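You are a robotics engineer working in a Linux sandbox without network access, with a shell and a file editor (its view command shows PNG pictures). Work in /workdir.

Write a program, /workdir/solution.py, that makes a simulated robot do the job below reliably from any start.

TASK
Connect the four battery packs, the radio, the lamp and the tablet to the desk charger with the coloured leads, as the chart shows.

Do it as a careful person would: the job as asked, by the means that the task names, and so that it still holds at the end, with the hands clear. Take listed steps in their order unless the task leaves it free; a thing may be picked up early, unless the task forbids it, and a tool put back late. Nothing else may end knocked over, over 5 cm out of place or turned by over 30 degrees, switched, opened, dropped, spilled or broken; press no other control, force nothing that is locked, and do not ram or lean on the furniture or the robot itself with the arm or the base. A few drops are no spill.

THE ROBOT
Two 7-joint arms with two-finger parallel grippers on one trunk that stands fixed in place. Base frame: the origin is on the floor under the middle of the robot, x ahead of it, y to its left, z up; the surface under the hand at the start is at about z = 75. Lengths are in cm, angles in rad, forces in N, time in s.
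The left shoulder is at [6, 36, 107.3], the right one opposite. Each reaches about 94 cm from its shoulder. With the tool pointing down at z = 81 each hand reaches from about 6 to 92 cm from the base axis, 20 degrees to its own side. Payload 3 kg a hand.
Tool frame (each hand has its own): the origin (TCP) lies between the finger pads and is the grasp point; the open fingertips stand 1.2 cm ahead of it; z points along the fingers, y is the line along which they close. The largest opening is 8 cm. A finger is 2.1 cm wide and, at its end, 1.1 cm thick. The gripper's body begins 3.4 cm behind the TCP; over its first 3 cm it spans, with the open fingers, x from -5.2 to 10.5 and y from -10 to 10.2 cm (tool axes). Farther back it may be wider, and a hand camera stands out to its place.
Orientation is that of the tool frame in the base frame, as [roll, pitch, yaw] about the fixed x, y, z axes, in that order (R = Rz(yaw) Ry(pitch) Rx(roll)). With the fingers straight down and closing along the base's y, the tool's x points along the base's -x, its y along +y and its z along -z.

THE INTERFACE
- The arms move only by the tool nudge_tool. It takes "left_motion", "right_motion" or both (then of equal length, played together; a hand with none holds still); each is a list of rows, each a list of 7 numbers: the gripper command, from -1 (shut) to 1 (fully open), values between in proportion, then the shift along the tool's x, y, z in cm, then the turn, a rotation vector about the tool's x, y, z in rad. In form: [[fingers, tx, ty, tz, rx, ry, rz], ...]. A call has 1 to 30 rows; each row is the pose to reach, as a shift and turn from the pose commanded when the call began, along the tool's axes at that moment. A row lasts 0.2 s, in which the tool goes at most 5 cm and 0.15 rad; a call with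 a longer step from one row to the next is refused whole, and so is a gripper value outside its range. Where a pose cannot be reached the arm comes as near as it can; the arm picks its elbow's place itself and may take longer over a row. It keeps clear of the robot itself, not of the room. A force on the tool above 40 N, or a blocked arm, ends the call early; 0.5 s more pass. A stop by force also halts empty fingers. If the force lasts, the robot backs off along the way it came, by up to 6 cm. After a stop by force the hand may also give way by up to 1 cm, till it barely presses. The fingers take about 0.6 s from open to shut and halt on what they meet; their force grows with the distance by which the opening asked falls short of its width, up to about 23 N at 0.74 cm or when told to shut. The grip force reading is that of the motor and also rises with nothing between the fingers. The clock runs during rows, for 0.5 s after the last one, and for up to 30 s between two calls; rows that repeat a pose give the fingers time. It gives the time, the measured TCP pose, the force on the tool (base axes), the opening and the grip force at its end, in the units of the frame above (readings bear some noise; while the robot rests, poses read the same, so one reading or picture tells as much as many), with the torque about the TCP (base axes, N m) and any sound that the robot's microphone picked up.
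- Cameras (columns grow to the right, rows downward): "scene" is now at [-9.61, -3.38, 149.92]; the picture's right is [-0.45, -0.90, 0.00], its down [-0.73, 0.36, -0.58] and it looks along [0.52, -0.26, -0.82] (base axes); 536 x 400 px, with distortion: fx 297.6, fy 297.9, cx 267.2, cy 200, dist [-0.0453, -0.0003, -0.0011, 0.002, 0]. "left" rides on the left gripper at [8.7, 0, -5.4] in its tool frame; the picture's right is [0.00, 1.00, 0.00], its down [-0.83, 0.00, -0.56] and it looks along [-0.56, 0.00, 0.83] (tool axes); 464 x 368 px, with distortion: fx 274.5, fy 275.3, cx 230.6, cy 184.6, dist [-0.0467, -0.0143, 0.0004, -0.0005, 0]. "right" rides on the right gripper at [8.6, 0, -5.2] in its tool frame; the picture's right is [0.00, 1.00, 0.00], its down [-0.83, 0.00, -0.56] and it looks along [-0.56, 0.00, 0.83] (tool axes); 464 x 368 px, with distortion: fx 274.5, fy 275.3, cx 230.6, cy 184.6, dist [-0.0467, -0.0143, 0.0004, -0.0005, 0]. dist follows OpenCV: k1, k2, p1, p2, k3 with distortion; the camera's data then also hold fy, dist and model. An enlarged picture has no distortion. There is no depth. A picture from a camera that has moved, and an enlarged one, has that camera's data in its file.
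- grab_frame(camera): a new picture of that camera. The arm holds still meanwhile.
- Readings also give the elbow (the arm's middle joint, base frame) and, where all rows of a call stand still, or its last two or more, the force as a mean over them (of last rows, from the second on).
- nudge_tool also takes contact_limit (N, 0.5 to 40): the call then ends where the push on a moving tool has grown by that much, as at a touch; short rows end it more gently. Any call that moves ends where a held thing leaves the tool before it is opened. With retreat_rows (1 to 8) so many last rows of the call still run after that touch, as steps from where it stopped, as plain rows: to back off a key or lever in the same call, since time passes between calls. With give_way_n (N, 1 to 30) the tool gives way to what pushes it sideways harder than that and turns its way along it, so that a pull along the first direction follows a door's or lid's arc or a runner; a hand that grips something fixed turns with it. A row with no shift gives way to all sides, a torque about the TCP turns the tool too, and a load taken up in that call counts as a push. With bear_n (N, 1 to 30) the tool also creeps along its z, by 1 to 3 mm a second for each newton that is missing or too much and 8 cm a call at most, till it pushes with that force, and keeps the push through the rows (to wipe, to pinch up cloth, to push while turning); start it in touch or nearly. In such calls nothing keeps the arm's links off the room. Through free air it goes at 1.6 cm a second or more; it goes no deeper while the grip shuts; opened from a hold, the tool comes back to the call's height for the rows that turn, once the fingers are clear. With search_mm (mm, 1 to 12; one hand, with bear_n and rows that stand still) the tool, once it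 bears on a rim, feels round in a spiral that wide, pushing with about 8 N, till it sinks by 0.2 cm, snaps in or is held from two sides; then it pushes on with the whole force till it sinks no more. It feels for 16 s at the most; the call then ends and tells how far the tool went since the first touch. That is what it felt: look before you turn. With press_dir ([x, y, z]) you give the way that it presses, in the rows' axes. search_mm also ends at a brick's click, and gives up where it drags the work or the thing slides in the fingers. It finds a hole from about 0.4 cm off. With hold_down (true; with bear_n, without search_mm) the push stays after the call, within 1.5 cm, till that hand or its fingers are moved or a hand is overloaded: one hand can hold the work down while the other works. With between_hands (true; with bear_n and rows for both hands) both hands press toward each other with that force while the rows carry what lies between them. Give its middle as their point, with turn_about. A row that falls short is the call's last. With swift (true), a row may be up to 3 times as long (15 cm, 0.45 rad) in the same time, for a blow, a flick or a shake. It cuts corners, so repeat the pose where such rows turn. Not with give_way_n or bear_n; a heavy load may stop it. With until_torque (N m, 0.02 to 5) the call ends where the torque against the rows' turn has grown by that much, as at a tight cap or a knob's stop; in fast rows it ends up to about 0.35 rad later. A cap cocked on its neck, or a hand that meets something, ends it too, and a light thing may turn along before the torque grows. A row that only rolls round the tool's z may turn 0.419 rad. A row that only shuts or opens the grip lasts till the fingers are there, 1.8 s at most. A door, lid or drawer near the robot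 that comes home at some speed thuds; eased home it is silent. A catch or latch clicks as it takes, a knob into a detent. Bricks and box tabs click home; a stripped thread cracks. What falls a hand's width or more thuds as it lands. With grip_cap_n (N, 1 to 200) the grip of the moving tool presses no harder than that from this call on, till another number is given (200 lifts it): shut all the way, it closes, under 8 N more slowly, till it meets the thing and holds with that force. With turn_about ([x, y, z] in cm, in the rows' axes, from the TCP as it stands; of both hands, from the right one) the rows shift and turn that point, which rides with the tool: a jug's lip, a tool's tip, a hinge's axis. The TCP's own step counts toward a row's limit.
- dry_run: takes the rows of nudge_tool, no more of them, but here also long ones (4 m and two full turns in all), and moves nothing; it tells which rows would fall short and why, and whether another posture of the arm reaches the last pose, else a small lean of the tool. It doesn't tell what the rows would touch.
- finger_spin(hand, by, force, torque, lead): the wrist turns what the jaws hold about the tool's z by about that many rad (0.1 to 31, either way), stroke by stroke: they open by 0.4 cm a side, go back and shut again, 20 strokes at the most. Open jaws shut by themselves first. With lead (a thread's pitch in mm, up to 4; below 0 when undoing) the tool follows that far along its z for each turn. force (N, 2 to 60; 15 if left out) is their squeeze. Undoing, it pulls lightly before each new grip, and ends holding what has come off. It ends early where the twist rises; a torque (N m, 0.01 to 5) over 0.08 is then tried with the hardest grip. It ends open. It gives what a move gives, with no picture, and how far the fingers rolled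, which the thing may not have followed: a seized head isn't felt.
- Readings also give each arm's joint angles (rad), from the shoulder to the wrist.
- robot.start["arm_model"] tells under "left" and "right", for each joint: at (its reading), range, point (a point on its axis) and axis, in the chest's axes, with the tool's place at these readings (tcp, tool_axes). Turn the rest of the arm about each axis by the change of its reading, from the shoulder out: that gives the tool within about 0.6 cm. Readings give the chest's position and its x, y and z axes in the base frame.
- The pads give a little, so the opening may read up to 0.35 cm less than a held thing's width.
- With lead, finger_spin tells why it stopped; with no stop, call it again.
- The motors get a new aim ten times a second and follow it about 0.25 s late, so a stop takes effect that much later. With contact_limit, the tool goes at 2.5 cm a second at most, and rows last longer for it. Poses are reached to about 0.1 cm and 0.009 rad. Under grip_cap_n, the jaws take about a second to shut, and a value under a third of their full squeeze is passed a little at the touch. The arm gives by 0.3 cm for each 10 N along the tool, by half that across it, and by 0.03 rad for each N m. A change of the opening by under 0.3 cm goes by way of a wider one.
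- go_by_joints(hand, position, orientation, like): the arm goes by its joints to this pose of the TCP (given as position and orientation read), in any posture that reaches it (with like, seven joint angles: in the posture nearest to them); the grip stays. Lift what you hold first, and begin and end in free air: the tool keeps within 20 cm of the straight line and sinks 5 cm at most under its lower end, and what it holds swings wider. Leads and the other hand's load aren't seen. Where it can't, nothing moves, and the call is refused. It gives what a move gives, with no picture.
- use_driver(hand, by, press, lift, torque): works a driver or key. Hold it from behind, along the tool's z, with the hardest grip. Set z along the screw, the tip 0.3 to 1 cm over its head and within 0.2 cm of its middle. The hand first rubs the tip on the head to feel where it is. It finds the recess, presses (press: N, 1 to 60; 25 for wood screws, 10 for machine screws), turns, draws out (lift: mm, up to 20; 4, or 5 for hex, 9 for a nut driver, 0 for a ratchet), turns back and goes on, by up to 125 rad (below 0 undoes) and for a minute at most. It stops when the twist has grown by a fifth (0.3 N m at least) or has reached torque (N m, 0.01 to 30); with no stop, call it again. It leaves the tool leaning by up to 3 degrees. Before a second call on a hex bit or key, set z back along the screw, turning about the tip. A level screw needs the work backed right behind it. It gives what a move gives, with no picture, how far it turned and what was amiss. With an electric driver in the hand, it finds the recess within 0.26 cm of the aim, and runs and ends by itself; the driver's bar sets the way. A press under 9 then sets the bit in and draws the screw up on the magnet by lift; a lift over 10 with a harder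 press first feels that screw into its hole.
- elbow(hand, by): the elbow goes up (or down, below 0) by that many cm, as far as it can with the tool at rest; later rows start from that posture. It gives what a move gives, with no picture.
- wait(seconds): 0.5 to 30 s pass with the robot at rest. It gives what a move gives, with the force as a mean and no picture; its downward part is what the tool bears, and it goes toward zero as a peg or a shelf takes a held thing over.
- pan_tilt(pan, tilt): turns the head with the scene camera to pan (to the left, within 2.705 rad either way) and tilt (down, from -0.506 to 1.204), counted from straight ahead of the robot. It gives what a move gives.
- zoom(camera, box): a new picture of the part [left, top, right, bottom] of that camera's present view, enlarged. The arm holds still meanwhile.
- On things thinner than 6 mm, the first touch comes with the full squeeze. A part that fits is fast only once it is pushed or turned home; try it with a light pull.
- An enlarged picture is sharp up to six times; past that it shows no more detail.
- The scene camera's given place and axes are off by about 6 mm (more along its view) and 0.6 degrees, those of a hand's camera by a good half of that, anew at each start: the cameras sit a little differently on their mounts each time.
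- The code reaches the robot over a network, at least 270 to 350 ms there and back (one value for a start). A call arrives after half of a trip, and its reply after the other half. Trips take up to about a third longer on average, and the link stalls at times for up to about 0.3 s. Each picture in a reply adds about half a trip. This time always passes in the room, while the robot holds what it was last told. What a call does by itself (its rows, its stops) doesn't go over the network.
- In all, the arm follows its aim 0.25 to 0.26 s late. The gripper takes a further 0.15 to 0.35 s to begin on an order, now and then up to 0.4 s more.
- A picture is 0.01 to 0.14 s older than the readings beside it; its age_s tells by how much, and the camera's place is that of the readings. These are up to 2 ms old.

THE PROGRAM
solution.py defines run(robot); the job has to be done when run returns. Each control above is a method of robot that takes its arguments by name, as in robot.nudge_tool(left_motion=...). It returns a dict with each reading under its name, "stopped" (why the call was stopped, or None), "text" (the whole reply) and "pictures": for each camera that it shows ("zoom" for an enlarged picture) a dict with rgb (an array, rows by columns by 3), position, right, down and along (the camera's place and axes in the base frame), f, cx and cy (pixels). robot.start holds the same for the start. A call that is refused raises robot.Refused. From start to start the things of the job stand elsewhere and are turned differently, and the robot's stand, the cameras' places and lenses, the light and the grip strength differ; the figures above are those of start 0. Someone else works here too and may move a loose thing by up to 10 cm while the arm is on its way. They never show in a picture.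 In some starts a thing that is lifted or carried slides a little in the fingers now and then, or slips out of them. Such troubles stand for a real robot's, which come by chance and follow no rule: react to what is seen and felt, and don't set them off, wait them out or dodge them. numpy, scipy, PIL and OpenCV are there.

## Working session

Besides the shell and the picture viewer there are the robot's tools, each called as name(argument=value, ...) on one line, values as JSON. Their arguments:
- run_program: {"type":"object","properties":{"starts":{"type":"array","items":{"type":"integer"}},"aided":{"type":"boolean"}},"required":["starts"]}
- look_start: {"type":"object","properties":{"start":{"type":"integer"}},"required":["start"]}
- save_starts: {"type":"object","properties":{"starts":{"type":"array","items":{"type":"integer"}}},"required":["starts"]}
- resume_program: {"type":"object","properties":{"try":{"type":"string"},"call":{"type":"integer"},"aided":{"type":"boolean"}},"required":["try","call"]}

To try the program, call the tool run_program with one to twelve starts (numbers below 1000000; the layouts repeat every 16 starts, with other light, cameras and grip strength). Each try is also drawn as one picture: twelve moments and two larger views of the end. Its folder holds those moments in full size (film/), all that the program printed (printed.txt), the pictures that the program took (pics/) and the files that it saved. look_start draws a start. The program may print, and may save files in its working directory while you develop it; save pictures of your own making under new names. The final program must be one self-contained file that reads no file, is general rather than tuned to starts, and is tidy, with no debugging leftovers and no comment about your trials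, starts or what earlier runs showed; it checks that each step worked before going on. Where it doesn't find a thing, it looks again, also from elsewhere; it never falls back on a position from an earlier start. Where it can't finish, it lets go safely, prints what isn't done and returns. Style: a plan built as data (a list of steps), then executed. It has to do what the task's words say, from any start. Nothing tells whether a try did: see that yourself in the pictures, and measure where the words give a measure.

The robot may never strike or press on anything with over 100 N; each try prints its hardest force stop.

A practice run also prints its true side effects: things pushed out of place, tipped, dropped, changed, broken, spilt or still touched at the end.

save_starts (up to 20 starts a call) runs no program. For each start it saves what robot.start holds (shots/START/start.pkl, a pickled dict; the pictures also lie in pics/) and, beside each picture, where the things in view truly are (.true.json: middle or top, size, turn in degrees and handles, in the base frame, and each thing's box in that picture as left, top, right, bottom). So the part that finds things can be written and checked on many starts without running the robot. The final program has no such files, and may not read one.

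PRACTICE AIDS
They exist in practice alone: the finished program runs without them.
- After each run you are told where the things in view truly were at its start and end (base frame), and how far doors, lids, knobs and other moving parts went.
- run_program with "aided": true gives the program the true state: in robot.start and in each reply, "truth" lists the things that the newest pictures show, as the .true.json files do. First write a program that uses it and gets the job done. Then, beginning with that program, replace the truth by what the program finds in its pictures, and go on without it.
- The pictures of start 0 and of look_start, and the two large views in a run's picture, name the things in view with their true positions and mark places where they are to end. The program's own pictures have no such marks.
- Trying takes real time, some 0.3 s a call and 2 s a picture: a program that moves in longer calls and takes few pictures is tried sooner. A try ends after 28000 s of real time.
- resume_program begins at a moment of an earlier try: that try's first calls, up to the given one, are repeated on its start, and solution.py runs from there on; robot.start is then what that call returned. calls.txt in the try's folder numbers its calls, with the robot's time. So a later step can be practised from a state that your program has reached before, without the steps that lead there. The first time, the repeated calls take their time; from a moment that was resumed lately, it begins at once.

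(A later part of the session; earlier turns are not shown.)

```bash
cd /workdir; for s in 13 2 0 3; do echo "== $s"; sed -n '/=========== set up/,$p' runs/039_start$s/log.txt | grep -v "^ *[0-9.]* *  found\|second look\|touch off\|held\|patch" | cut -c1-170 | head -70; done
```

```text
== 13
=========== set up
    346s look_down [73.73  7.01 83.05] [-0.    0.01  0.37] err [-0.18  0.07  0.05] F [-0.2, -0.7, -0.5] w 1.41 q [0.7, 1.0, -0.1, 1.3, -0.2, 0.6, 0.8]  
    350s reach [63.37  6.95 83.05] [ 0.    0.   -0.09] err [-0.1   0.01  0.05] F [1.0, -0.2, 0.4] w 7.99 q [0.6, 0.9, 0.1, 1.4, -0.0, 1.0, 0.6]  
    352s reach [61.95  8.54 98.  ] [ 0.    0.   -0.25] err [-0.09  0.29  0.28] F [-0.4, 1.1, -0.2] w 7.99 q [0.5, 0.8, 0.1, 1.1, 0.0, 1.4, 0.6]  
    PIC 28 look
      cand 1.39 [yellow round [68.26 12.02 75.54] ypr [-0.01  0.    0.  ] m0.92]
      cand 1.38 [yellow round [68.22  7.22 75.54] ypr [-0.01 -0.    0.  ] m0.92]
      cand 0.86 [yellow round [65.1   7.28 75.57] ypr [3.12 0.02 0.06] m0.77]
      cand 0.83 [yellow round [65.15 12.02 75.58] ypr [ 3.14  0.02 -0.07] m0.76]
      cand 1.38 [black round [75.1  -3.67 75.54] ypr [-0.22 -0.   -0.04] m0.93]
      cand 0.9 [black round [72.35 -3.   75.56] ypr [2.9  0.02 0.07] m0.80]
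      cand 0.81 [black round [75.47 -3.77 75.54] ypr [-0.23 -0.01 -0.05] m0.89]
      cand 0.7 [black round [56.61  8.38 75.5 ] ypr [ 0.83 -0.01 -0.15] m0.41]
    358s reach [ 62.08 -18.55  98.03] [ 0.    0.   -0.25] err [0.04 0.07 0.31] F [0.1, 0.1, -0.5] w 7.99 q [0.2, 0.3, 0.0, 1.8, 0.1, 1.2, 0.3]  
    PIC 29 look
      cand 1.34 [orange small [ 64.05 -37.13  75.5 ] ypr [ 0.34  0.03 -0.02] m0.86, orange flat [ 64.06 -37.17  75.44] ypr [0.34 0.02 0.03] m0.91]
      cand 0.87 [orange small [ 63.98 -37.16  75.51] ypr [ 0.31  0.05 -0.02] m0.86, orange flat [ 63.99 -37.21  75.45] ypr [0.31 0.04 0.04] m0.91]
      cand 0.78 [orange small [ 63.87 -37.23  75.5 ] ypr [ 0.3   0.05 -0.01] m0.86, orange flat [ 63.88 -37.2   75.48] ypr [ 0.39 -0.04  0.03] m0.90]
      cand 1.38 [green small [ 70.2  -28.09  75.5 ] ypr [-0.05 -0.01  0.04] m0.87, green flat [ 70.23 -28.13  75.43] ypr [-0.07 -0.01 -0.01] m0.93]
      cand 1.36 [green small [ 69.87 -32.94  75.43] ypr [-0.08 -0.   -0.01] m0.91, green flat [ 69.89 -32.98  75.38] ypr [-0.09  0.    0.06] m0.78]
      cand 0.83 [green small [ 67.59 -27.83  75.5 ] ypr [ 2.99  0.02 -0.04] m0.75, green flat [ 67.62 -27.74  75.45] ypr [ 2.91 -0.    0.  ] m0.77]
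      cand 0.76 [green small [ 67.04 -32.59  75.45] ypr [2.98 0.01 0.05] m0.74, green flat [ 67.14 -32.38  75.42] ypr [ 2.82 -0.02  0.01] m0.67]
      cand 1.35 [blue round [ 64.08 -18.88  75.53] ypr [-0.54 -0.01  0.05] m0.92]
      cand 1.35 [blue round [ 66.43 -14.63  75.52] ypr [-0.82  0.    0.08] m0.90]
      cand 0.82 [blue round [ 61.35 -17.27  75.55] ypr [ 2.62 -0.01 -0.11] m0.74]
      cand 0.81 [blue round [ 66.25 -14.46  75.56] ypr [-0.81  0.04  0.09] m0.86]
      cand 1.39 [black round [74.96 -3.73 75.56] ypr [-0.2   0.01 -0.03] m0.85]
      cand 0.96 [black round [72.17 -3.01 75.59] ypr [ 2.82  0.02 -0.01] m0.77]
      cand 0.79 [black round [73.4  -3.33 75.54] ypr [ 2.97 -0.01 -0.  ] m0.83]
    364s reach [ 62.07 -45.48  98.03] [ 0.    0.   -0.25] err [0.03 0.01 0.31] F [0.7, 0.3, -0.5] w 7.99 q [-0.0, 0.3, -0.1, 1.9, -0.0, 1.2, -0.2]  
    PIC 30 look
      cand 1.38 [orange small [ 65.71 -41.69  75.48] ypr [ 0.36 -0.    0.05] m0.89, orange flat [ 65.74 -41.66  75.41] ypr [ 0.37 -0.01  0.  ] m0.85]
      cand 1.37 [orange small [ 64.04 -37.23  75.52] ypr [ 0.35  0.   -0.08] m0.79, orange flat [ 64.05 -37.18  75.48] ypr [ 0.36 -0.   -0.01] m0.90]
      cand 0.81 [orange small [ 63.93 -37.28  75.54] ypr [ 0.34 -0.01 -0.07] m0.81, orange flat [ 63.91 -37.25  75.49] ypr [ 0.35 -0.01 -0.  ] m0.90]
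      cand 0.76 [orange small [ 63.03 -42.79  75.49] ypr [-2.72  0.02  0.  ] m0.75, orange flat [ 63.09 -42.94  75.43] ypr [-2.61  0.01  0.1 ] m0.71]
      cand 1.38 [green small [ 70.17 -28.14  75.48] ypr [-0.07  0.01  0.  ] m0.89, green flat [ 70.2  -28.06  75.42] ypr [-0.04  0.01 -0.04] m0.92]
      cand 1.37 [green small [ 69.86 -32.86  75.43] ypr [-0.05  0.01  0.01] m0.90, green flat [ 69.88 -32.75  75.37] ypr [-0.    0.02 -0.05] m0.78]
      cand 0.86 [green small [ 67.5  -28.07  75.5 ] ypr [-3.13  0.    0.01] m0.75, green flat [ 67.55 -28.26  75.48] ypr [-2.95 -0.03  0.09] m0.76]
      cand 0.8 [green small [ 66.98 -32.86  75.45] ypr [-3.1  -0.   -0.01] m0.74, green flat [ 67.03 -33.09  75.42] ypr [-2.92 -0.04  0.04] m0.67]
      cand 1.39 [purple small [ 70.26 -53.95  75.46] ypr [ 0.38 -0.    0.01] m0.92, purple flat [ 70.3  -53.98  75.4 ] ypr [ 0.38 -0.01  0.06] m0.83]
      cand 1.39 [purple small [ 68.46 -49.47  75.52] ypr [ 0.39 -0.    0.03] m0.81, purple flat [ 68.49 -49.49  75.48] ypr [ 0.38 -0.01 -0.01] m0.93]
      cand 0.86 [purple small [ 68.39 -49.49  75.54] ypr [ 0.38 -0.    0.04] m0.81, purple flat [ 68.41 -49.53  75.49] ypr [ 0.37 -0.01 -0.  ] m0.92]
      cand 0.85 [purple small [ 70.13 -54.    75.48] ypr [ 0.37  0.01 -0.  ] m0.91, purple flat [ 70.13 -54.01  75.43] ypr [ 0.37 -0.    0.04] m0.81]
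PULL THROUGH port 1
    374s reach [73.45 10.47 82.12] [ 0.01 -0.    0.41] err [-0.15  0.13  0.1 ] F [-0.4, 0.3, 0.7] w 1.78 q [0.7, 1.1, -0.1, 1.2, -0.2, 0.6, 0.8]  
    378s settle [74.56 10.33 79.72] [-0.    0.    0.41] err [-0.03 -0.01 -0.  ] F [-0.5, 0.6, 0.5] w 1.78 q [0.7, 1.2, -0.1, 1.1, -0.2, 0.6, 0.8]  
    380s unplug [74.56 10.32 79.74] [-0.    0.    0.41] err [-0.03 -0.02  0.02] F [-0.3, 0.5, 0.3] w 1.01 q [0.7, 1.2, -0.1, 1.1, -0.2, 0.6, 0.8]  
    384s unplug [72.15 10.4  79.76] [-0.    0.    0.41] err [0.06 0.06 0.04] F [0.7, -0.1, -0.3] w 1.01 q [0.7, 1.1, -0.1, 1.2, -0.2, 0.6, 0.9]  ['heard: pop']
    390s reach [63.5  10.38 83.09] [ 0.   -0.   -0.11] err [0.03 0.04 0.09] F [-0.7, 0.9, 0.0] w 1.01 q [0.6, 0.9, 0.1, 1.2, -0.0, 1.1, 0.7]  
    392s reach [63.5  10.38 83.09] [ 0.   -0.   -0.11] err [0.03 0.04 0.09] F [-0.3, 0.0, 0.4] w 1.01 q [0.6, 0.9, 0.1, 1.2, -0.0, 1.1, 0.7]  
    swing 4 1.02 [ 45.47 -46.49  83.  ]
    394s reach [63.5  10.38 83.09] [ 0.   -0.   -0.11] err [0.03 0.04 0.09] F [-0.3, 0.4, -0.4] w 1.01 q [0.6, 0.9, 0.1, 1.2, -0.0, 1.1, 0.7]  
    395s reach [63.47 10.37 83.03] [ 0.  -0.  -0.1] err [0.   0.03 0.03] F [0.8, -0.2, -0.8] w 1.01 q [0.7, 0.9, -0.1, 1.2, 0.1, 1.1, 0.6]  
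    396s reach [63.46 10.35 82.96] [-0.   0.  -0.1] err [-0.01  0.01 -0.04] F [0.6, -0.3, 0.4] w 1.01 q [0.9, 1.0, -0.3, 1.2, 0.4, 1.1, 0.5]  
    398s reach [63.41 10.3  82.97] [-0.   0.  -0.1] err [-0.06 -0.04 -0.03] F [0.4, -0.3, -0.9] w 1.01 q [1.0, 1.0, -0.6, 1.2, 0.6, 1.1, 0.4]  
    399s reach [63.45 10.36 82.96] [-0.    0.01 -0.1 ] err [-0.02  0.02 -0.04] F [0.3, -0.7, 0.5] w 1.01 q [1.1, 1.1, -0.8, 1.2, 0.8, 1.2, 0.3]  
    418s reach [ 49.96 -32.16  82.96] [ 0.   -0.    0.05] err [-0.01  0.12 -0.04] F [0.3, 0.0, -0.4] w 1.01 q [1.3, 0.5, -1.1, 2.5, 1.0, 0.5, -0.6]  
    425s reach [ 45.5  -46.35  83.16] [-0.  -0.   0.1] err [0.03 0.14 0.16] F [0.1, -0.6, 0.2] w 1.01 q [1.0, 0.4, -1.1, 2.7, 1.0, 0.4, -1.0]  
    swing 2 1.29 [ 52.77 -37.49  79.02]
    427s reach [ 45.5  -46.35  83.16] [-0.  -0.   0.1] err [0.03 0.14 0.16] F [0.9, -0.1, -0.4] w 1.01 q [1.0, 0.4, -1.1, 2.7, 1.0, 0.4, -1.0]  
    428s reach [ 45.48 -46.45  83.  ] [-0.  -0.   0.1] err [0.01 0.04 0.  ] F [0.3, 1.3, -0.6] w 1.01 q [1.1, 0.4, -1.2, 2.6, 1.1, 0.5, -1.1]  
    430s reach [ 45.44 -46.5   83.04] [-0.  -0.   0.1] err [-0.03 -0.01  0.04] F [0.4, 0.5, 0.6] w 1.01 q [1.3, 0.7, -1.3, 2.6, 1.3, 0.7, -1.2]  
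    437s reach [ 52.79 -37.47  78.95] [0.   0.   0.41] err [ 0.02  0.02 -0.07] F [-0.8, -0.3, 0.1] w 1.01 q [1.3, 0.8, -1.0, 2.5, 2.0, 0.5, -1.4]  
    440s lower [ 52.81 -37.56  76.79] [0.   0.   0.41] err [ 0.04 -0.07  0.1 ] F [-0.8, -0.1, -0.6] w 1.01 q [1.2, 0.9, -1.0, 2.4, 2.1, 0.6, -1.5] stopped in row 9 (right
    442s let_go [ 52.81 -37.56  76.79] [0.   0.   0.41] err [0. 0. 0.] F [-0.6, 0.6, 0.6] w 1.9 q [1.2, 0.9, -1.0, 2.4, 2.1, 0.6, -1.5]  
    444s let_go [ 52.82 -37.55  78.99] [0.   0.   0.41] err [ 0.01  0.01 -0.  ] F [0.1, -0.5, 0.9] w 1.9 q [1.3, 0.8, -1.0, 2.5, 2.0, 0.5, -1.4]  
    446s look_down [ 52.75 -37.54  82.91] [0.   0.   0.41] err [-0.06  0.02 -0.09] F [-0.7, 0.1, -0.1] w 1.9 q [1.3, 0.7, -1.1, 2.5, 1.9, 0.5, -1.4]  
    449s reach [ 52.85 -37.62  82.98] [-0.01  0.   -0.09] err [ 0.04 -0.06 -0.02] F [0.4, -0.4, -0.6] w 8.01 q [1.2, 0.8, -1.2, 2.4, 1.0, 0.9, -0.7]  
    454s reach [ 61.46  -3.12 103.74] [-0.    0.   -0.24] err [ 0.12 -0.02  0.02] F [0.5, -0.4, 0.6] w 8.01 q [1.3, 0.8, -1.2, 1.4, 0.8, 1.6, 0.1]  
    PIC 31 look
== 2
=========== set up
    436s look_down [ 68.36 -22.11  83.03] [-0.   -0.    0.44] err [-0.02 -0.05  0.03] F [-0.1, -0.2, -0.3] w 1.87 q [1.2, 0.9, -0.9, 2.0, 1.4, 0.4, -0.7]  
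    439s reach [ 58.59 -22.13  83.09] [-0.01  0.   -0.09] err [ 0.11 -0.07  0.09] F [0.0, 0.4, 0.2] w 8.01 q [1.3, 0.8, -1.1, 2.1, 1.0, 1.0, -0.4]  
    443s reach [56.92  3.15 97.79] [-0.   -0.   -0.24] err [-0.13 -0.03  0.07] F [-0.3, -0.3, -0.4] w 8.01 q [1.4, 0.8, -1.1, 1.6, 0.8, 1.5, 0.2]  
    PIC 35 look
      cand 1.37 [red round [ 67.85 -10.48  75.53] ypr [ 0.45  0.   -0.03] m0.92]
      cand 1.36 [red round [ 70.   -14.79  75.53] ypr [ 0.44  0.   -0.01] m0.93]
      cand 0.86 [red round [ 65.13 -11.71  75.55] ypr [-2.74 -0.01  0.04] m0.73]
      cand 0.77 [red round [ 69.84 -14.84  75.55] ypr [ 0.44  0.01 -0.02] m0.90]
      cand 1.39 [yellow round [62.23  4.52 75.59] ypr [ 0.08 -0.   -0.08] m0.88]
      cand 1.35 [yellow round [61.85  9.4  75.55] ypr [ 0.09  0.   -0.01] m0.92]
      cand 0.78 [yellow round [59.06  4.27 75.59] ypr [-3.06  0.03  0.  ] m0.73]
      cand 0.76 [yellow round [61.72  9.37 75.58] ypr [ 0.08 -0.01  0.01] m0.90]
      cand 1.33 [black round [70.3   2.36 75.54] ypr [-0.27 -0.    0.04] m0.94]
      cand 1.3 [black round [68.88 -2.21 75.52] ypr [-0.26  0.01  0.01] m0.92]
      cand 0.95 [black round [60.82  4.17 75.56] ypr [ 0.11 -0.   -0.02] m0.61]
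      cand 0.92 [black round [66.06 -1.49 75.56] ypr [ 2.89  0.02 -0.04] m0.78]
    449s reach [ 56.84 -23.82  97.71] [-0.   -0.   -0.24] err [-0.21 -0.09 -0.01] F [0.0, -0.8, 0.1] w 8.01 q [1.4, 0.6, -1.4, 2.0, 0.6, 1.3, -0.2]  
    PIC 36 look
      cand 1.35 [red round [ 69.94 -14.77  75.55] ypr [0.47 0.   0.02] m0.92]
      cand 1.35 [red round [ 67.81 -10.44  75.54] ypr [0.47 0.01 0.01] m0.93]
      cand 0.89 [red round [ 67.31 -16.09  75.57] ypr [-2.68  0.03  0.01] m0.78]
      cand 0.82 [red round [ 65.12 -11.86  75.56] ypr [-2.65  0.03 -0.06] m0.77]
      cand 1.19 [green flat [ 71.44 -30.6   75.44] ypr [-0.66  0.    0.02] m0.89]
      cand 0.75 [green flat [ 69.18 -28.28  75.42] ypr [ 2.16 -0.02 -0.02] m0.59]
      cand 0.73 [green flat [ 52.83 -29.62  75.34] ypr [-2.47 -0.05  0.08] m0.28]
      cand 0.72 [green flat [ 71.61 -30.73  75.44] ypr [-0.66 -0.01  0.03] m0.80]
      cand 1.37 [blue round [ 66.48 -28.21  75.55] ypr [ 0.59  0.   -0.  ] m0.93]
      cand 0.88 [blue round [ 68.31 -45.23  75.54] ypr [-0.15  0.01 -0.03] m0.93]
      cand 0.77 [blue round [ 50.59 -45.14  75.47] ypr [-0.84  0.03 -0.19] m0.34]
      cand 0.77 [blue round [ 65.01 -44.69  75.55] ypr [2.97 0.01 0.1 ] m0.69]
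    455s reach [ 56.87 -50.83  97.6 ] [-0.   -0.   -0.24] err [-0.18 -0.2  -0.12] F [-0.6, -0.4, -0.1] w 8.01 q [0.9, 0.6, -1.3, 2.0, 0.5, 1.3, -0.7]  
    PIC 37 look
      cand 1.36 [green flat [ 67.27 -49.57  75.37] ypr [-0.59  0.    0.03] m0.78]
      cand 0.77 [green flat [ 69.51 -28.7   75.46] ypr [ 2.44 -0.03  0.02] m0.73]
      cand 0.74 [green flat [ 64.62 -48.28  75.42] ypr [ 2.79 -0.02 -0.04] m0.66]
      cand 0.71 [green flat [ 62.08 -44.03  75.36] ypr [-0.8  -0.03 -0.01] m0.32]
      cand 0.86 [blue round [ 68.33 -45.17  75.52] ypr [-0.09  0.01  0.05] m0.68]
      cand 0.78 [blue round [ 65.99 -28.5   75.56] ypr [ 0.59 -0.02  0.09] m0.81]
      cand 1.39 [purple flat [ 68.16 -58.98  75.39] ypr [-0.23  0.   -0.09] m0.81, purple small [ 68.12 -58.96  75.45] ypr [-0.22 -0.01 -0.01] m0.94]
      cand 1.38 [purple flat [ 69.17 -54.28  75.46] ypr [-0.22 -0.01  0.  ] m0.94, purple small [ 69.14 -54.24  75.51] ypr [-0.2  -0.02  0.09] m0.82]
      cand 0.84 [purple flat [ 66.5  -53.92  75.49] ypr [3.1  0.04 0.05] m0.76, purple small [ 66.5  -53.88  75.51] ypr [ 3.09  0.05 -0.05] m0.73]
      cand 0.81 [purple flat [ 68.08 -58.96  75.4 ] ypr [-0.23 -0.01 -0.05] m0.80, purple small [ 68.08 -58.96  75.46] ypr [-0.22 -0.02 -0.01] m0.93]
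      cand 0.91 [black round [ 42.19 -64.51  75.55] ypr [3.13 0.   0.08] m0.72]
    460s reach [ 56.37 -34.3  103.55] [-0.   -0.   -0.24] err [ 0.02 -0.07 -0.17] F [-0.4, 0.6, -1.3] w 8.01 q [1.4, 0.5, -1.6, 2.0, 0.5, 1.4, -0.4]  
    PIC 38 look
    464s reach [ 56.88 -50.67  97.71] [-0.   -0.   -0.24] err [-0.17 -0.04 -0.01] F [-0.3, 0.2, -0.5] w 8.01 q [0.9, 0.6, -1.3, 2.0, 0.5, 1.3, -0.6]  
    PIC 39 look
      cand 1.36 [green flat [ 67.27 -49.57  75.37] ypr [-0.59  0.    0.04] m0.78]
      cand 0.78 [green flat [ 69.45 -28.73  75.45] ypr [ 2.48 -0.04  0.03] m0.73]
      cand 0.78 [green flat [ 62.08 -44.01  75.36] ypr [-0.8  -0.03 -0.01] m0.34]
      cand 0.74 [green flat [ 64.64 -48.27  75.42] ypr [ 2.79 -0.02 -0.04] m0.67]
      cand 0.87 [blue round [ 68.35 -45.16  75.53] ypr [-0.08  0.01  0.04] m0.70]
      cand 0.82 [blue round [ 65.99 -28.49  75.56] ypr [ 0.59 -0.03  0.08] m0.83]
      cand 0.73 [blue round [ 63.63 -44.19  75.5 ] ypr [0.46 0.   0.11] m0.43]
      cand 1.39 [purple flat [ 68.17 -58.93  75.39] ypr [-0.2  -0.   -0.02] m0.81, purple small [ 68.12 -58.95  75.45] ypr [-0.21 -0.01 -0.  ] m0.94]
      cand 1.38 [purple flat [ 69.18 -54.27  75.46] ypr [-0.21 -0.01  0.01] m0.94, purple small [ 69.15 -54.23  75.51] ypr [-0.2  -0.02  0.1 ] m0.81]
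      cand 0.95 [purple flat [ 66.68 -53.48  75.47] ypr [ 2.73  0.02 -0.04] m0.76, purple small [ 66.64 -53.49  75.49] ypr [2.72 0.03 0.04] m0.73]
      cand 0.84 [purple flat [ 68.09 -58.94  75.41] ypr [-0.22 -0.01 -0.06] m0.81, purple small [ 68.09 -58.94  75.46] ypr [-0.21 -0.01 -0.  ] m0.94]
      cand 0.95 [black round [ 42.17 -64.49  75.56] ypr [ 3.12  0.   -0.  ] m0.72]
      cand 0.79 [black round [ 71.25 -64.83  75.56] ypr [-0.1  -0.02 -0.08] m0.64]
    470s reach [ 57.03 -23.84  97.74] [-0.   -0.   -0.24] err [-0.02 -0.11  0.02] F [-0.5, -0.2, 0.1] w 8.01 q [1.4, 0.6, -1.4, 2.0, 0.6, 1.3, -0.2]  
    PIC 40 look
      cand 1.35 [red round [ 69.96 -14.77  75.55] ypr [0.46 0.01 0.02] m0.92]
      cand 1.34 [red round [ 67.82 -10.44  75.54] ypr [0.47 0.01 0.02] m0.93]
      cand 0.88 [red round [ 67.34 -16.07  75.57] ypr [-2.68  0.03  0.02] m0.78]
      cand 0.8 [red round [ 65.15 -11.83  75.57] ypr [-2.65  0.02 -0.06] m0.77]
      cand 1.15 [green flat [ 71.46 -30.6   75.44] ypr [-0.66  0.    0.02] m0.88]
      cand 0.76 [green flat [ 69.18 -28.25  75.42] ypr [ 2.16 -0.02 -0.02] m0.57]
      cand 0.71 [green flat [ 52.86 -29.63  75.34] ypr [-2.47 -0.06 -0.  ] m0.27]
== 0
=========== set up
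    327s look_down [ 53.49 -41.79  82.85] [0.   0.   0.54] err [ 0.03 -0.09 -0.15] F [0.0, 0.0, 0.0] w 1.62 q [1.3, 0.8, -1.2, 2.5, 2.1, 0.6, -1.6]  
    331s reach [ 43.56 -41.9   82.89] [-0.   -0.   -0.09] err [ 0.04 -0.2  -0.11] F [0.0, -0.6, -0.6] w 7.97 q [1.4, 0.7, -1.4, 2.6, 1.1, 0.8, -0.9]  
    334s reach [ 41.98 -55.66  97.61] [ 0.   -0.01 -0.24] err [-0.11 -0.03 -0.11] F [-0.2, -0.4, -0.2] w 7.97 q [1.3, 0.8, -1.8, 2.4, 0.6, 1.2, -1.0]  
    PIC 28 look
      cand 1.35 [orange small [ 54.8  -35.27  75.46] ypr [-0.21 -0.   -0.01] m0.92]
      cand 0.92 [orange small [ 51.98 -34.82  75.48] ypr [3.03 0.   0.04] m0.76]
      cand 0.85 [green flat [ 53.48 -40.63  75.37] ypr [-0.37 -0.01 -0.16] m0.55, green small [ 53.46 -40.67  75.4 ] ypr [-0.36  0.   -0.01] m0.64]
      cand 0.82 [green flat [ 53.08 -35.2   75.44] ypr [ 2.7  -0.04  0.06] m0.47, green small [ 53.18 -35.4   75.44] ypr [ 2.65 -0.01  0.04] m0.52]
    339s reach [ 41.82 -28.73  97.84] [ 0.   -0.01 -0.24] err [-0.27 -0.01  0.12] F [1.1, 0.4, 0.6] w 7.97 q [2.0, 1.0, -1.9, 2.5, 0.9, 1.5, -0.6]  
    PIC 29 look
      cand 1.36 [red round [ 50.59 -12.79  75.53] ypr [0.22 0.02 0.04] m0.91]
      cand 1.36 [red round [ 51.22 -17.58  75.53] ypr [0.2  0.01 0.05] m0.91]
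      cand 0.89 [red round [ 48.41 -18.19  75.56] ypr [-2.92  0.01 -0.08] m0.77]
      cand 0.81 [red round [ 47.82 -13.46  75.56] ypr [-2.9   0.   -0.08] m0.76]
      cand 1.36 [orange small [ 54.81 -36.21  75.46] ypr [-0.24 -0.02  0.  ] m0.92]
      cand 0.9 [orange small [ 54.76 -36.2   75.47] ypr [-0.24 -0.02  0.  ] m0.92]
      cand 0.72 [orange small [ 57.51 -26.83  75.44] ypr [0.02 0.   0.02] m0.44]
      cand 0.71 [orange small [ 48.78 -34.14  75.42] ypr [ 2.73 -0.02  0.06] m0.51]
      cand 1.36 [green flat [ 53.43 -40.73  75.38] ypr [-0.4   0.01 -0.06] m0.79, green small [ 53.39 -40.71  75.44] ypr [-0.39 -0.01 -0.02] m0.93]
      cand 0.93 [green flat [ 50.91 -39.52  75.43] ypr [ 2.63  0.01 -0.13] m0.68, green small [ 50.86 -39.58  75.46] ypr [2.7  0.02 0.02] m0.78]
      cand 1.03 [blue round [ 45.11 -31.19  75.55] ypr [-0.39 -0.   -0.  ] m0.91]
      cand 0.86 [blue round [ 42.04 -30.08  75.56] ypr [ 2.8   0.01 -0.02] m0.72]
      cand 1.33 [black round [54.97 -8.36 75.54] ypr [ 0.2   0.02 -0.01] m0.85]
      cand 1.05 [black round [52.31 -8.84 75.58] ypr [-3.01  0.03 -0.01] m0.78]
      cand 0.89 [black round [ 45.99 -32.4   75.55] ypr [-0.32 -0.    0.05] m0.63]
      cand 0.79 [black round [ 41.63 -30.54  75.55] ypr [ 2.64  0.   -0.01] m0.57]
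    345s reach [41.95 -1.84 97.81] [ 0.   -0.   -0.24] err [-0.14 -0.02  0.09] F [0.2, -0.7, -0.7] w 7.97 q [2.1, 1.1, -1.7, 2.1, 1.1, 1.6, -0.0]  
    PIC 30 look
      cand 1.37 [red round [ 51.21 -17.62  75.53] ypr [ 0.17  0.01 -0.03] m0.91]
      cand 1.36 [red round [ 50.6  -12.87  75.52] ypr [ 0.19  0.01 -0.05] m0.90]
      cand 0.81 [red round [ 47.76 -13.33  75.55] ypr [-2.99 -0.    0.1 ] m0.75]
      cand 0.8 [red round [ 48.33 -18.07  75.55] ypr [-2.99 -0.    0.06] m0.74]
      cand 1.32 [yellow round [47.93  2.11 75.54] ypr [-0.09  0.    0.03] m0.91]
      cand 1.31 [yellow round [47.46 -2.71 75.54] ypr [-0.1  -0.   -0.02] m0.91]
      cand 0.81 [yellow round [44.38 -2.4  75.57] ypr [ 3.04  0.02 -0.05] m0.76]
      cand 0.79 [yellow round [44.84  2.35 75.57] ypr [ 3.07  0.01 -0.09] m0.75]
      cand 0.8 [blue round [ 25.89 -21.02  75.51] ypr [-3.08 -0.01  0.16] m0.35]
      cand 0.78 [blue round [ 31.94 -20.85  75.48] ypr [-0.01 -0.01 -0.13] m0.32]
      cand 0.76 [blue round [ 37.45 -22.61  75.48] ypr [-0.16 -0.04 -0.15] m0.32]
      cand 1.39 [black round [54.98 -8.19 75.55] ypr [ 0.22 -0.   -0.  ] m0.93]
      cand 1.36 [black round [53.93 -3.57 75.52] ypr [ 0.19  0.02 -0.03] m0.91]
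      cand 0.88 [black round [51.2  -4.06 75.56] ypr [-2.96  0.    0.06] m0.80]
      cand 0.86 [black round [52.27 -8.73 75.57] ypr [-2.96  0.02  0.03] m0.79]
    swing 4 1.36 [37.79 -1.82 91.72]
    348s reach [41.95 -1.85 97.81] [ 0.   -0.   -0.24] err [-0.14 -0.03  0.09] F [0.3, -0.4, 0.4] w 7.97 q [2.1, 1.1, -1.7, 2.1, 1.1, 1.6, -0.0]  
    350s reach [42.05 -1.81 97.67] [ 0.    0.   -0.25] err [-0.04  0.01 -0.05] F [-0.4, -0.5, 0.4] w 7.97 q [2.1, 0.7, -1.6, 2.2, 0.8, 1.4, 0.1]  
    352s reach [42.09 -1.84 97.74] [-0.    0.   -0.25] err [ 0.   -0.02  0.02] F [0.0, -0.6, 0.5] w 7.97 q [2.1, 0.5, -1.5, 2.2, 0.6, 1.2, 0.3]  
    353s reach [42.1  -1.85 97.73] [-0.    0.   -0.25] err [ 0.01 -0.03  0.01] F [-0.4, 0.1, 0.7] w 7.97 q [2.0, 0.3, -1.3, 2.2, 0.5, 1.1, 0.4]  
    354s reach [42.13 -1.81 97.7 ] [-0.    0.   -0.25] err [ 0.04  0.01 -0.02] F [0.2, 0.1, 0.1] w 7.97 q [1.7, 0.1, -1.0, 2.2, 0.3, 1.1, 0.5]  
    356s reach [37.88 -1.84 91.64] [ 0.    0.   -0.25] err [ 0.09 -0.02 -0.08] F [0.6, -0.3, 0.1] w 7.97 q [1.7, 0.2, -1.0, 2.4, 0.4, 0.9, 0.5]  
    PIC 31 look
      cand 1.04 [red round [ 50.75 -17.53  75.53] ypr [ 0.21  0.01 -0.02] m0.63]
      cand 0.82 [red round [ 31.93 -21.62  75.45] ypr [-2.93 -0.04  0.11] m0.34]
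      cand 1.35 [yellow round [47.93  2.12 75.53] ypr [-0.08  0.    0.03] m0.92]
      cand 1.33 [yellow round [47.45 -2.7  75.54] ypr [-0.1   0.   -0.01] m0.93]
      cand 0.87 [yellow round [44.5  -2.45 75.58] ypr [3.07 0.03 0.01] m0.78]
      cand 0.86 [yellow round [44.99  2.32 75.56] ypr [ 3.08  0.02 -0.07] m0.78]
      cand 0.83 [blue round [ 24.81 -21.73  75.54] ypr [-2.86 -0.02  0.02] m0.52]
      cand 0.78 [blue round [ 37.24 -23.68  75.51] ypr [-0.57  0.02 -0.05] m0.34]
      cand 0.77 [blue round [ 31.94 -20.68  75.45] ypr [ 0.04 -0.   -0.12] m0.31]
      cand 0.74 [blue round [ 30.57 -20.26  75.46] ypr [ 0.2  -0.03 -0.11] m0.33]
      cand 1.16 [black round [54.7  -7.65 75.64] ypr [ 0.46 -0.06  0.08] m0.69]
      cand 1.15 [black round [53.78 -3.39 75.63] ypr [ 0.29 -0.05  0.09] m0.67]
      cand 0.96 [black round [51.8  -8.97 75.65] ypr [-2.74  0.11 -0.08] m0.67]
      cand 0.92 [black round [54.72 -7.44 75.64] ypr [ 0.58 -0.05  0.06] m0.67]
    361s reach [ 37.69 -19.73  91.58] [ 0.    0.   -0.25] err [-0.1   0.03 -0.14] F [-0.9, -0.4, -0.8] w 7.97 q [1.4, -0.3, -1.0, 2.7, -0.2, 0.9, 0.6]  
    PIC 32 look
      cand 1.38 [red round [ 51.24 -17.64  75.53] ypr [ 0.18  0.01 -0.01] m0.92]
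      cand 1.38 [red round [ 50.62 -12.82  75.53] ypr [0.21 0.01 0.03] m0.92]
== 3
=========== set up
    358s look_down [58.9  11.97 82.96] [-0.   -0.    0.24] err [ 0.08  0.02 -0.04] F [-0.3, -0.2, 0.1] w 1.41 q [1.6, 1.1, -1.0, 1.6, 1.0, 0.8, 0.3]  
    361s reach [48.51 11.97 82.99] [ 0.   0.  -0.1] err [ 0.06  0.02 -0.01] F [-0.6, 0.0, 0.1] w 7.99 q [1.6, 1.0, -1.0, 1.7, 1.0, 1.1, 0.3]  
    364s reach [46.89 13.27 97.77] [-0.   -0.   -0.24] err [-0.13  0.06  0.05] F [0.6, -0.4, -0.1] w 7.99 q [1.6, 0.8, -1.1, 1.6, 0.8, 1.4, 0.4]  
    PIC 30 look
      cand 0.98 [orange small [52.89  9.47 75.44] ypr [-2.65  0.    0.04] m0.66, orange flat [52.9   9.56 75.39] ypr [-2.7  -0.02  0.08] m0.54]
      cand 0.83 [orange small [55.49 10.79 75.42] ypr [ 0.44  0.   -0.04] m0.68, orange flat [55.55 10.74 75.38] ypr [ 0.39  0.   -0.06] m0.56]
      cand 1.08 [yellow round [47.06  7.16 75.54] ypr [ 2.93 -0.    0.03] m0.75]
      cand 0.96 [yellow round [49.77  6.98 75.51] ypr [ 2.24 -0.02 -0.08] m0.54]
      cand 0.95 [yellow round [47.74  7.21 75.56] ypr [ 2.8   0.02 -0.01] m0.64]
      cand 0.91 [yellow round [52.92  9.51 75.55] ypr [-2.64  0.01  0.02] m0.69]
      cand 1.24 [black round [53.16  3.89 75.53] ypr [-0.81 -0.    0.04] m0.91]
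      cand 0.99 [black round [56.69  9.55 75.54] ypr [-0.39  0.    0.  ] m0.67]
      cand 0.96 [black round [51.13  5.87 75.57] ypr [ 2.38  0.01 -0.02] m0.85]
    369s reach [ 46.94 -13.57  97.76] [-0.   -0.   -0.24] err [-0.08  0.12  0.04] F [0.7, 0.5, -0.3] w 7.99 q [2.0, 0.5, -1.6, 2.3, 0.6, 1.2, 0.0]  
    PIC 31 look
      cand 1.37 [orange small [ 50.93 -31.11  75.5 ] ypr [-0.17 -0.01  0.01] m0.87, orange flat [ 50.94 -31.17  75.44] ypr [-0.19 -0.01  0.03] m0.91]
      cand 0.86 [orange small [ 50.86 -31.1   75.52] ypr [-0.18 -0.01  0.01] m0.87, orange flat [ 50.86 -31.15  75.46] ypr [-0.2  -0.    0.03] m0.90]
      cand 0.71 [orange small [ 50.78 -31.1   75.5 ] ypr [-0.19 -0.01  0.  ] m0.88, orange flat [ 50.8  -31.16  75.45] ypr [-0.2  -0.01  0.05] m0.90]
      cand 0.99 [yellow round [51.93  6.61 75.49] ypr [ 1.85  0.01 -0.15] m0.59]
      cand 0.94 [yellow round [52.85  3.28 75.5 ] ypr [-1.28 -0.04  0.16] m0.61]
      cand 0.85 [yellow round [47.41  6.95 75.5 ] ypr [-3.12 -0.06 -0.11] m0.41]
      cand 0.74 [yellow round [53.04  2.66 75.5 ] ypr [-1.29 -0.02  0.18] m0.54]
      cand 1.34 [green small [ 47.56 -18.62  75.51] ypr [0.36 0.02 0.05] m0.85, green flat [ 47.57 -18.63  75.45] ypr [ 0.37  0.01 -0.02] m0.93]
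      cand 1.33 [green small [ 49.45 -23.04  75.43] ypr [ 0.3   0.   -0.03] m0.90, green flat [ 49.46 -23.05  75.38] ypr [ 0.31 -0.01  0.03] m0.77]
      cand 1.38 [blue round [ 58.46 -10.29  75.53] ypr [-0.36  0.    0.06] m0.89]
      cand 1.3 [blue round [ 57.52 -15.05  75.53] ypr [-0.26  0.01  0.02] m0.89]
      cand 0.9 [blue round [55.55 -9.27 75.56] ypr [ 2.8   0.02 -0.11] m0.75]
      cand 0.83 [blue round [ 54.62 -14.29  75.56] ypr [ 2.88  0.01 -0.07] m0.77]
      cand 0.94 [black round [50.81  7.2  75.55] ypr [ 2.05 -0.01 -0.01] m0.52]
      cand 0.8 [black round [52.92  4.3  75.53] ypr [-0.78 -0.03  0.06] m0.57]
    376s reach [ 46.92 -40.67  97.67] [-0.   -0.   -0.24] err [-0.1  -0.07 -0.05] F [0.0, -0.1, 0.6] w 7.99 q [1.8, 0.4, -1.9, 2.4, 0.4, 1.1, -0.4]  
    PIC 32 look
      cand 1.38 [orange small [ 50.91 -31.16  75.5 ] ypr [-0.18  0.01 -0.03] m0.83, orange flat [ 50.94 -31.11  75.45] ypr [-0.17  0.01  0.01] m0.90]
      cand 1.35 [orange small [ 49.81 -35.81  75.45] ypr [-0.25  0.01  0.01] m0.90, orange flat [ 49.85 -35.75  75.39] ypr [-0.23 -0.01  0.1 ] m0.82]
      cand 0.87 [orange small [ 48.16 -30.83  75.49] ypr [3.13 0.   0.01] m0.72, orange flat [ 48.24 -31.    75.48] ypr [-3.05 -0.01  0.02] m0.74]
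      cand 0.74 [orange small [ 46.9  -35.19  75.47] ypr [ 2.97 -0.01 -0.05] m0.73, orange flat [ 46.89 -35.4   75.42] ypr [ 3.11 -0.03 -0.07] m0.68]
      cand 1.38 [green small [ 49.43 -22.94  75.43] ypr [0.34 0.01 0.01] m0.91, green flat [ 49.42 -22.84  75.37] ypr [ 0.38  0.02 -0.06] m0.79]
      cand 0.81 [green small [ 46.88 -23.95  75.46] ypr [-2.73 -0.01 -0.01] m0.76, green flat [ 47.01 -24.13  75.42] ypr [-2.56 -0.04  0.05] m0.70]
      cand 0.76 [green small [ 47.54 -18.63  75.5 ] ypr [ 0.37 -0.    0.  ] m0.89, green flat [ 47.51 -18.55  75.43] ypr [ 0.39  0.01 -0.04] m0.91]
      cand 1.38 [purple small [ 55.49 -41.34  75.52] ypr [ 0.45 -0.01  0.04] m0.81, purple flat [ 55.53 -41.35  75.48] ypr [ 0.44 -0.01 -0.  ] m0.91]
      cand 1.38 [purple small [ 57.53 -45.72  75.46] ypr [ 0.43 -0.    0.  ] m0.91, purple flat [ 57.58 -45.74  75.4 ] ypr [ 0.42 -0.    0.04] m0.82]
      cand 0.9 [purple small [ 57.47 -45.74  75.48] ypr [ 0.43 -0.01  0.  ] m0.91, purple flat [ 57.49 -45.77  75.42] ypr [ 0.42 -0.01  0.02] m0.82]
      cand 0.9 [purple small [ 53.02 -42.39  75.5 ] ypr [-2.81  0.03 -0.04] m0.71, purple flat [ 53.03 -42.28  75.48] ypr [-2.87  0.01 -0.02] m0.77]
      cand 0.89 [black round [ 31.87 -54.61  75.56] ypr [-3.1  -0.   -0.01] m0.76]
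      cand 0.77 [black round [ 38.64 -54.3   75.54] ypr [ 0.07 -0.02 -0.09] m0.64]
      cand 0.71 [black round [ 41.1  -54.06  75.54] ypr [ 0.15  0.01 -0.04] m0.61]
PULL THROUGH pack 4
    swing 2 1.04 [58.5  -5.29 82.02]
    382s reach [ 46.92 -40.66  97.67] [-0.   -0.   -0.24] err [-0.1  -0.06 -0.05] F [0.6, 0.2, 0.1] w 1.77 q [1.8, 0.4, -1.9, 2.4, 0.4, 1.1, -0.4]  
    383s reach [ 47.04 -40.6   97.75] [-0.   -0.   -0.25] err [ 0.02 -0.    0.03] F [0.4, -0.7, 0.3] w 1.77 q [1.7, 0.5, -1.8, 2.4, 0.5, 1.2, -0.5]  
    385s reach [ 47.04 -40.58  97.72] [-0.   -0.   -0.25] err [ 0.02  0.02 -0.  ] F [-0.1, 0.2, -0.3] w 1.77 q [1.6, 0.7, -1.8, 2.4, 0.6, 1.3, -0.6]  
    389s reach [58.3  -5.41 82.06] [-0.    0.    0.38] err [-0.2  -0.12  0.04] F [0.1, -0.4, 0.0] w 1.77 q [1.7, 1.1, -1.1, 2.1, 1.4, 0.6, -0.2]  
    393s settle [59.53 -5.24 79.73] [-0.    0.    0.39] err [0.09 0.05 0.02] F [-0.3, -0.3, -0.3] w 1.77 q [1.6, 1.1, -1.0, 2.0, 1.4, 0.5, -0.3]  
    395s unplug [59.52 -5.23 79.65] [-0.    0.    0.39] err [ 0.08  0.06 -0.06] F [-0.4, -0.6, 0.7] w 0.99 q [1.6, 1.1, -1.0, 2.0, 1.4, 0.5, -0.3]  
    399s unplug [57.19 -5.23 79.67] [-0.    0.    0.39] err [ 0.25  0.06 -0.04] F [0.4, -0.3, 0.3] w 0.99 q [1.7, 1.1, -1.0, 2.1, 1.5, 0.5, -0.3]  ['heard: pop']
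    405s reach [48.64 -5.18 82.94] [-0.   0.  -0.1] err [ 0.19  0.11 -0.06] F [0.1, 0.2, -0.2] w 0.99 q [1.7, 0.9, -1.2, 2.2, 1.1, 1.0, -0.1]  
    407s reach [48.64 -5.18 82.94] [-0.   0.  -0.1] err [ 0.19  0.11 -0.06] F [-0.6, 0.5, -0.2] w 0.99 q [1.7, 0.9, -1.2, 2.2, 1.1, 1.0, -0.1]  
    swing 0 0.05 [ 34.  -41.6  83. ]
    swing 2 0.74 [ 34.  -41.6  83. ]
    409s reach [48.64 -5.18 82.94] [-0.   0.  -0.1] err [ 0.19  0.11 -0.06] F [-0.1, -0.3, -0.3] w 0.99 q [1.7, 0.9, -1.2, 2.2, 1.1, 1.0, -0.1]  
    410s reach [48.46 -5.33 82.94] [-0.   0.  -0.1] err [ 0.01 -0.04 -0.06] F [-0.4, 0.2, -0.1] w 0.99 q [1.8, 1.0, -1.2, 2.2, 1.2, 1.1, -0.1]  
    411s reach [48.47 -5.29 82.97] [-0.   0.  -0.1] err [ 0.02  0.   -0.03] F [0.2, -0.7, 0.7] w 0.99 q [1.9, 1.1, -1.3, 2.1, 1.3, 1.2, -0.2]  
    428s reach [ 33.97 -41.57  83.04] [-0.   0.  -0.1] err [-0.03  0.03  0.04] F [-0.6, 0.3, -1.4] w 0.99 q [1.7, 1.0, -1.5, 2.9, 1.4, 1.1, -1.1]  
    swing 0 0.14 [ 34.  -41.6  83. ]
    swing 1 0.61 [ 39.75 -41.6   79.01]
    430s reach [ 33.97 -41.58  83.04] [-0.   0.  -0.1] err [-0.03  0.02  0.04] F [-0.5, -0.2, -0.8] w 0.99 q [1.7, 1.0, -1.5, 2.9, 1.4, 1.1, -1.1]  
    431s reach [ 34.   -41.58  82.99] [-0.   -0.   -0.11] err [ 0.    0.02 -0.01] F [0.1, 0.1, 0.1] w 0.99 q [1.7, 0.8, -1.5, 2.9, 1.3, 0.9, -1.0]  
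    436s reach [ 39.72 -41.54  79.08] [-0.   -0.    0.39] err [-0.03  0.06  0.07] F [-0.6, -0.6, 0.8] w 0.99 q [1.5, 0.9, -1.2, 2.8, 2.2, 0.7, -1.6]  
    439s lower [ 39.77 -41.62  76.61] [-0.   -0.    0.39] err [ 0.02 -0.02  0.07] F [0.2, -0.2, -0.6] w 0.99 q [1.4, 0.9, -1.1, 2.8, 2.3, 0.8, -1.6]  
```

```bash
cd /workdir && cat ev.sh tr.sh; for s in 13 2 0 3; do echo "== $s"; sed -n '/=========== set up/,$p' runs/039_start$s/log.txt | grep -E "^[A-Z]|leant|force on|stopped in row.*(40|5[0-9]) N" | cut -c1-150 | head -40; done
```

```text
#!/bin/bash
# ev.sh run_start from to : events without moves
sed -n "$2,$3p" runs/$1/log.txt | grep -vE "^ +[0-9]+s |cand|swing|touch off|PIC|CHECK|second look|held |patch|pushed" | sed 's/ \+/ /g; s/ypr \[ \?\([-0-9.]*\) [^]]*\]/y\1/g' | cut -c1-${4:-200}
#!/bin/bash
# tr.sh run : trouble summary per start
for d in runs/$1_start*; do echo "== ${d#runs/}: $(grep -c DONE $d/log.txt) done, $(grep -c 'STEP slide' $d/log.txt) parks; $(awk '/^STEP/{st=$2" "$3" "$4} /^TROUBLE|^CAUGHT|^UNTWIST|^FREE|^TOPPLE|^MAKE WAY|^UNWIND|^DETOUR|^OUT|^GAVE|heard: pop|leant|blocked/{s=$0; if (s ~ /heard: pop/) s="POP"; gsub(/TROUBLE |the /,"",s); if (st!=last) printf "\n   %d %s: ", NR, st; last=st; printf "%s; ", substr(s,1,26)}' $d/log.txt | cut -c1-${2:-330})"; done
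== 13
PULL THROUGH port 1
    440s lower [ 52.81 -37.56  76.79] [0.   0.   0.41] err [ 0.04 -0.07  0.1 ] F [-0.8, -0.1, -0.6] w 1.01 q [1.2, 0.9, -1.0, 2.4, 2.1, 0.6, -1.5] sto
ENDS black [(7.3, [('port 1', -10.0), ('pack 2', -37.9)]), (7.3, [('pack 2', -37.9), ('port 1', -10.0)]), (5.8, [('port 1', -37.9), ('pack 2', -10.0)]
STEP deliver port 1 black misses 0
    582s push_in [74.59 -4.51 79.13] [ 0.01 -0.    0.31] err [-0.93 -0.03 -0.16] F [-4.5, 1.0, -1.5] w 1.41 q [1.0, 1.1, -0.6, 1.5, 0.7, 0.5, 0.1] sto
DONE port 1
STEP deliver pack 2 black misses 0
    640s push_in [74.6  10.36 79.77] [-0.   -0.    0.23] err [-0.72  0.   -0.14] F [-2.6, 0.3, -0.4] w 0.99 q [0.7, 1.3, -0.1, 0.8, -0.1, 0.9, 0.7] st
DONE pack 2
CHECK black round [76.42 10.33 78.64] ypr [ 0.02 -0.   -0.  ] m0.00 iou 0.00 [-0.04 -0.02 -0.  ]
CHECK red round [76.45  6.95 78.65] ypr [-0.01 -0.   -0.  ] m0.00 iou 0.00 [-0.01  0.   -0.  ]
CHECK black round [76.5  10.39 78.64] ypr [ 0.02  0.   -0.  ] m0.50 iou 0.90 [ 0.04  0.04 -0.  ]
CHECK red round [76.61  6.96 78.65] ypr [-0.01  0.   -0.  ] m0.49 iou 0.93 [0.15 0.   0.  ]
CHECK black round [76.47 -4.47 78.65] ypr [ 0.03  0.   -0.  ] m0.60 iou 0.91 [-0.01 -0.02 -0.  ]
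CHECK red round [ 76.58 -13.14  78.65] ypr [ 0. -0. -0.] m0.59 iou 0.94 [ 0.1   0.01 -0.  ]
== 2
CHECK orange flat [ 71.46 -22.14  78.62] ypr [ 0.01 -0.    0.  ] m0.82 iou 0.94 [-0.01 -0.   -0.  ]
CHECK orange small [ 71.45 -46.36  78.6 ] ypr [-0.04  0.    0.  ] m0.83 iou 0.94 [-0.05 -0.04  0.  ]
CHECK green small [ 72.95 -55.76  78.61] ypr [-0.03  0.    0.  ] m0.00 iou 0.00 [ 1.45 -0.03  0.  ]
CHECK green small [ 72.95 -55.75  78.61] ypr [-0.02  0.    0.  ] m0.00 iou 0.00 [ 1.45 -0.01  0.  ]
CHECK green small [ 72.95 -55.62  78.61] ypr [0.02 0.   0.  ] m0.00 iou 0.00 [1.45 0.11 0.  ]
OUT tablet
== 0
PULL THROUGH lamp
    420s settle [ 54.56 -27.08  80.13] [-0.   -0.01  0.4 ] err [-0.15 -0.    0.38] F [-1.4, -0.5, 0.7] w 2.35 q [1.5, 0.9, -1.1, 2.4, 1.9, 0.6, -1.0] 
GAVE UP Step(action=<function Worker.pull_through at 0x7fadcbb7d260>, socket='lamp') the lead's other plug can't be pulled out
STEP deliver lamp orange misses 0
    556s push_in [ 54.6  -51.3   79.38] [ 0.   -0.    0.55] err [-0.87  0.   -0.01] F [-1.0, 0.2, 0.1] w 1.19 q [0.8, 0.8, -1.0, 2.4, 2.1, 0.7, -1.9] 
DONE lamp
CHECK orange flat [ 56.53 -27.02  78.61] ypr [ 0.02 -0.    0.  ] m0.78 iou 0.94 [-0.    0.07 -0.  ]
CHECK purple flat [ 56.42 -29.97  78.61] ypr [ 0. -0. -0.] m0.84 iou 0.96 [-0.12  0.02 -0.  ]
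CHECK purple small [ 56.48 -41.69  78.62] ypr [ 0.01 -0.    0.  ] m0.81 iou 0.94 [-0.03  0.   -0.  ]
CHECK orange small [ 56.51 -51.32  78.6 ] ypr [-0.01 -0.   -0.  ] m0.83 iou 0.96 [-0.04 -0.02 -0.  ]
== 3
PULL THROUGH pack 4
GAVE UP Step(action=<function Worker.pull_through at 0x7fc8ce909260>, socket='pack 4') the arm can't get there clear of the wall and of itself
ENDS yellow [(8.0, [('port 3', -41.8), ('pack 4', -5.9)]), (10.6, [('pack 4', -5.9), ('port 3', -41.8)]), (9.4, [('port 3', -5.9), ('pack 4', -41.8)])
STEP deliver pack 4 yellow misses 0
    537s push_in [59.6   8.51 79.36] [ 0.   -0.    0.37] err [-0.85  0.   -0.04] F [0.1, 1.6, -0.3] w 0.99 q [1.5, 1.0, -0.8, 1.7, 0.8, 0.4, 0.3] stop
DONE pack 4
STEP deliver port 3 yellow misses 0
    595s push_in [59.19 -5.28 79.65] [ 0.   -0.    0.53] err [-1.24  0.01  0.03] F [0.9, 1.9, 0.6] w 0.97 q [1.7, 1.1, -1.0, 2.0, 1.6, 0.4, -0.4] stop
DONE port 3
CHECK red round [61.57 11.94 78.65] ypr [ 0.04 -0.    0.01] m0.78 iou 0.93 [ 0.12  0.03 -0.  ]
CHECK yellow round [61.59  8.46 78.65] ypr [-0.01 -0.   -0.  ] m0.79 iou 0.94 [ 0.14 -0.05 -0.  ]
CHECK yellow round [61.42 -5.23 78.67] ypr [ 0.04  0.   -0.  ] m0.76 iou 0.84 [-0.03  0.06 -0.  ]
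CHECK red round [61.59 -8.23 78.66] ypr [-0.01 -0.   -0.01] m0.79 iou 0.94 [ 0.13 -0.04 -0.  ]
ASKEW {'port 3': yellow round [61.42 -5.23 78.67] ypr [ 0.04  0.   -0.  ] m0.76}
```

```bash
cd /workdir && grep -n "heard: pop" runs/039_start2/log.txt | cut -c1-200; grep -n -E "^(STEP|DONE|TROUBLE|CAUGHT|FREE)" runs/039_start2/log.txt | cut -c1-100; echo; grep -n "stopped" runs/039_start3/log.txt | grep -v "push_in\|lower" | sed 's/ \+/ /g' | cut -c1-330; echo; grep -n "stopped" runs/039_start0/log.txt | grep -v "push_in\|lower" | sed 's/ \+/ /g'| cut -c1-330; cat mv.sh
```

```text
295:    377s reach [ 58.45 -22.08  82.88] [-0.   0.  -0.1] err [-0.03  0.05 -0.12] F [-1.2, 0.1, -0.3] w 1.51 q [1.3, 0.9, -1.1, 2.1, 1.0, 1.0, -0.4]  ['heard: pop']
133:STEP deliver tablet green misses 0
159:TROUBLE the plug needs a better grip
164:STEP deliver tablet green misses 0
198:DONE tablet
232:STEP deliver lamp orange misses 0
269:DONE lamp
272:STEP deliver port A orange misses 0
299:TROUBLE the plug needs a better grip
304:STEP deliver port A orange misses 0
341:DONE port A

212: 248s close_on [50.5 -4.97 77.36] [-0.08 0. 0.2 ] err [0.04 0.1 0.43] F [1.2, 0.8, 0.5] w 0.91 q [1.7, 1.0, -1.0, 2.2, 1.3, 0.6, -0.1] stopped in row 1 (right hand): the force on the tool passed its limit at 54 N (the readings are from after the 

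445: 420s settle [ 54.56 -27.08 80.13] [-0. -0.01 0.4 ] err [-0.15 -0. 0.38] F [-1.4, -0.5, 0.7] w 2.35 q [1.5, 0.9, -1.1, 2.4, 1.9, 0.6, -1.0] stopped in row 13 (right hand): the force on the tool changed by as much as was asked; the commanded pose now 
#!/bin/bash
# mv.sh run_start from to : events with moves, short
sed -n "$2,$3p" runs/$1/log.txt | grep -vE "cand|touch off" | sed 's/ \+/ /g; s/err \[[^]]*\]//; s/stopped in row.*/STOP/; s/ypr \[ \?\([-0-9.]*\) [^]]*\]/y\1/g' | cut -c1-${4:-170}
```

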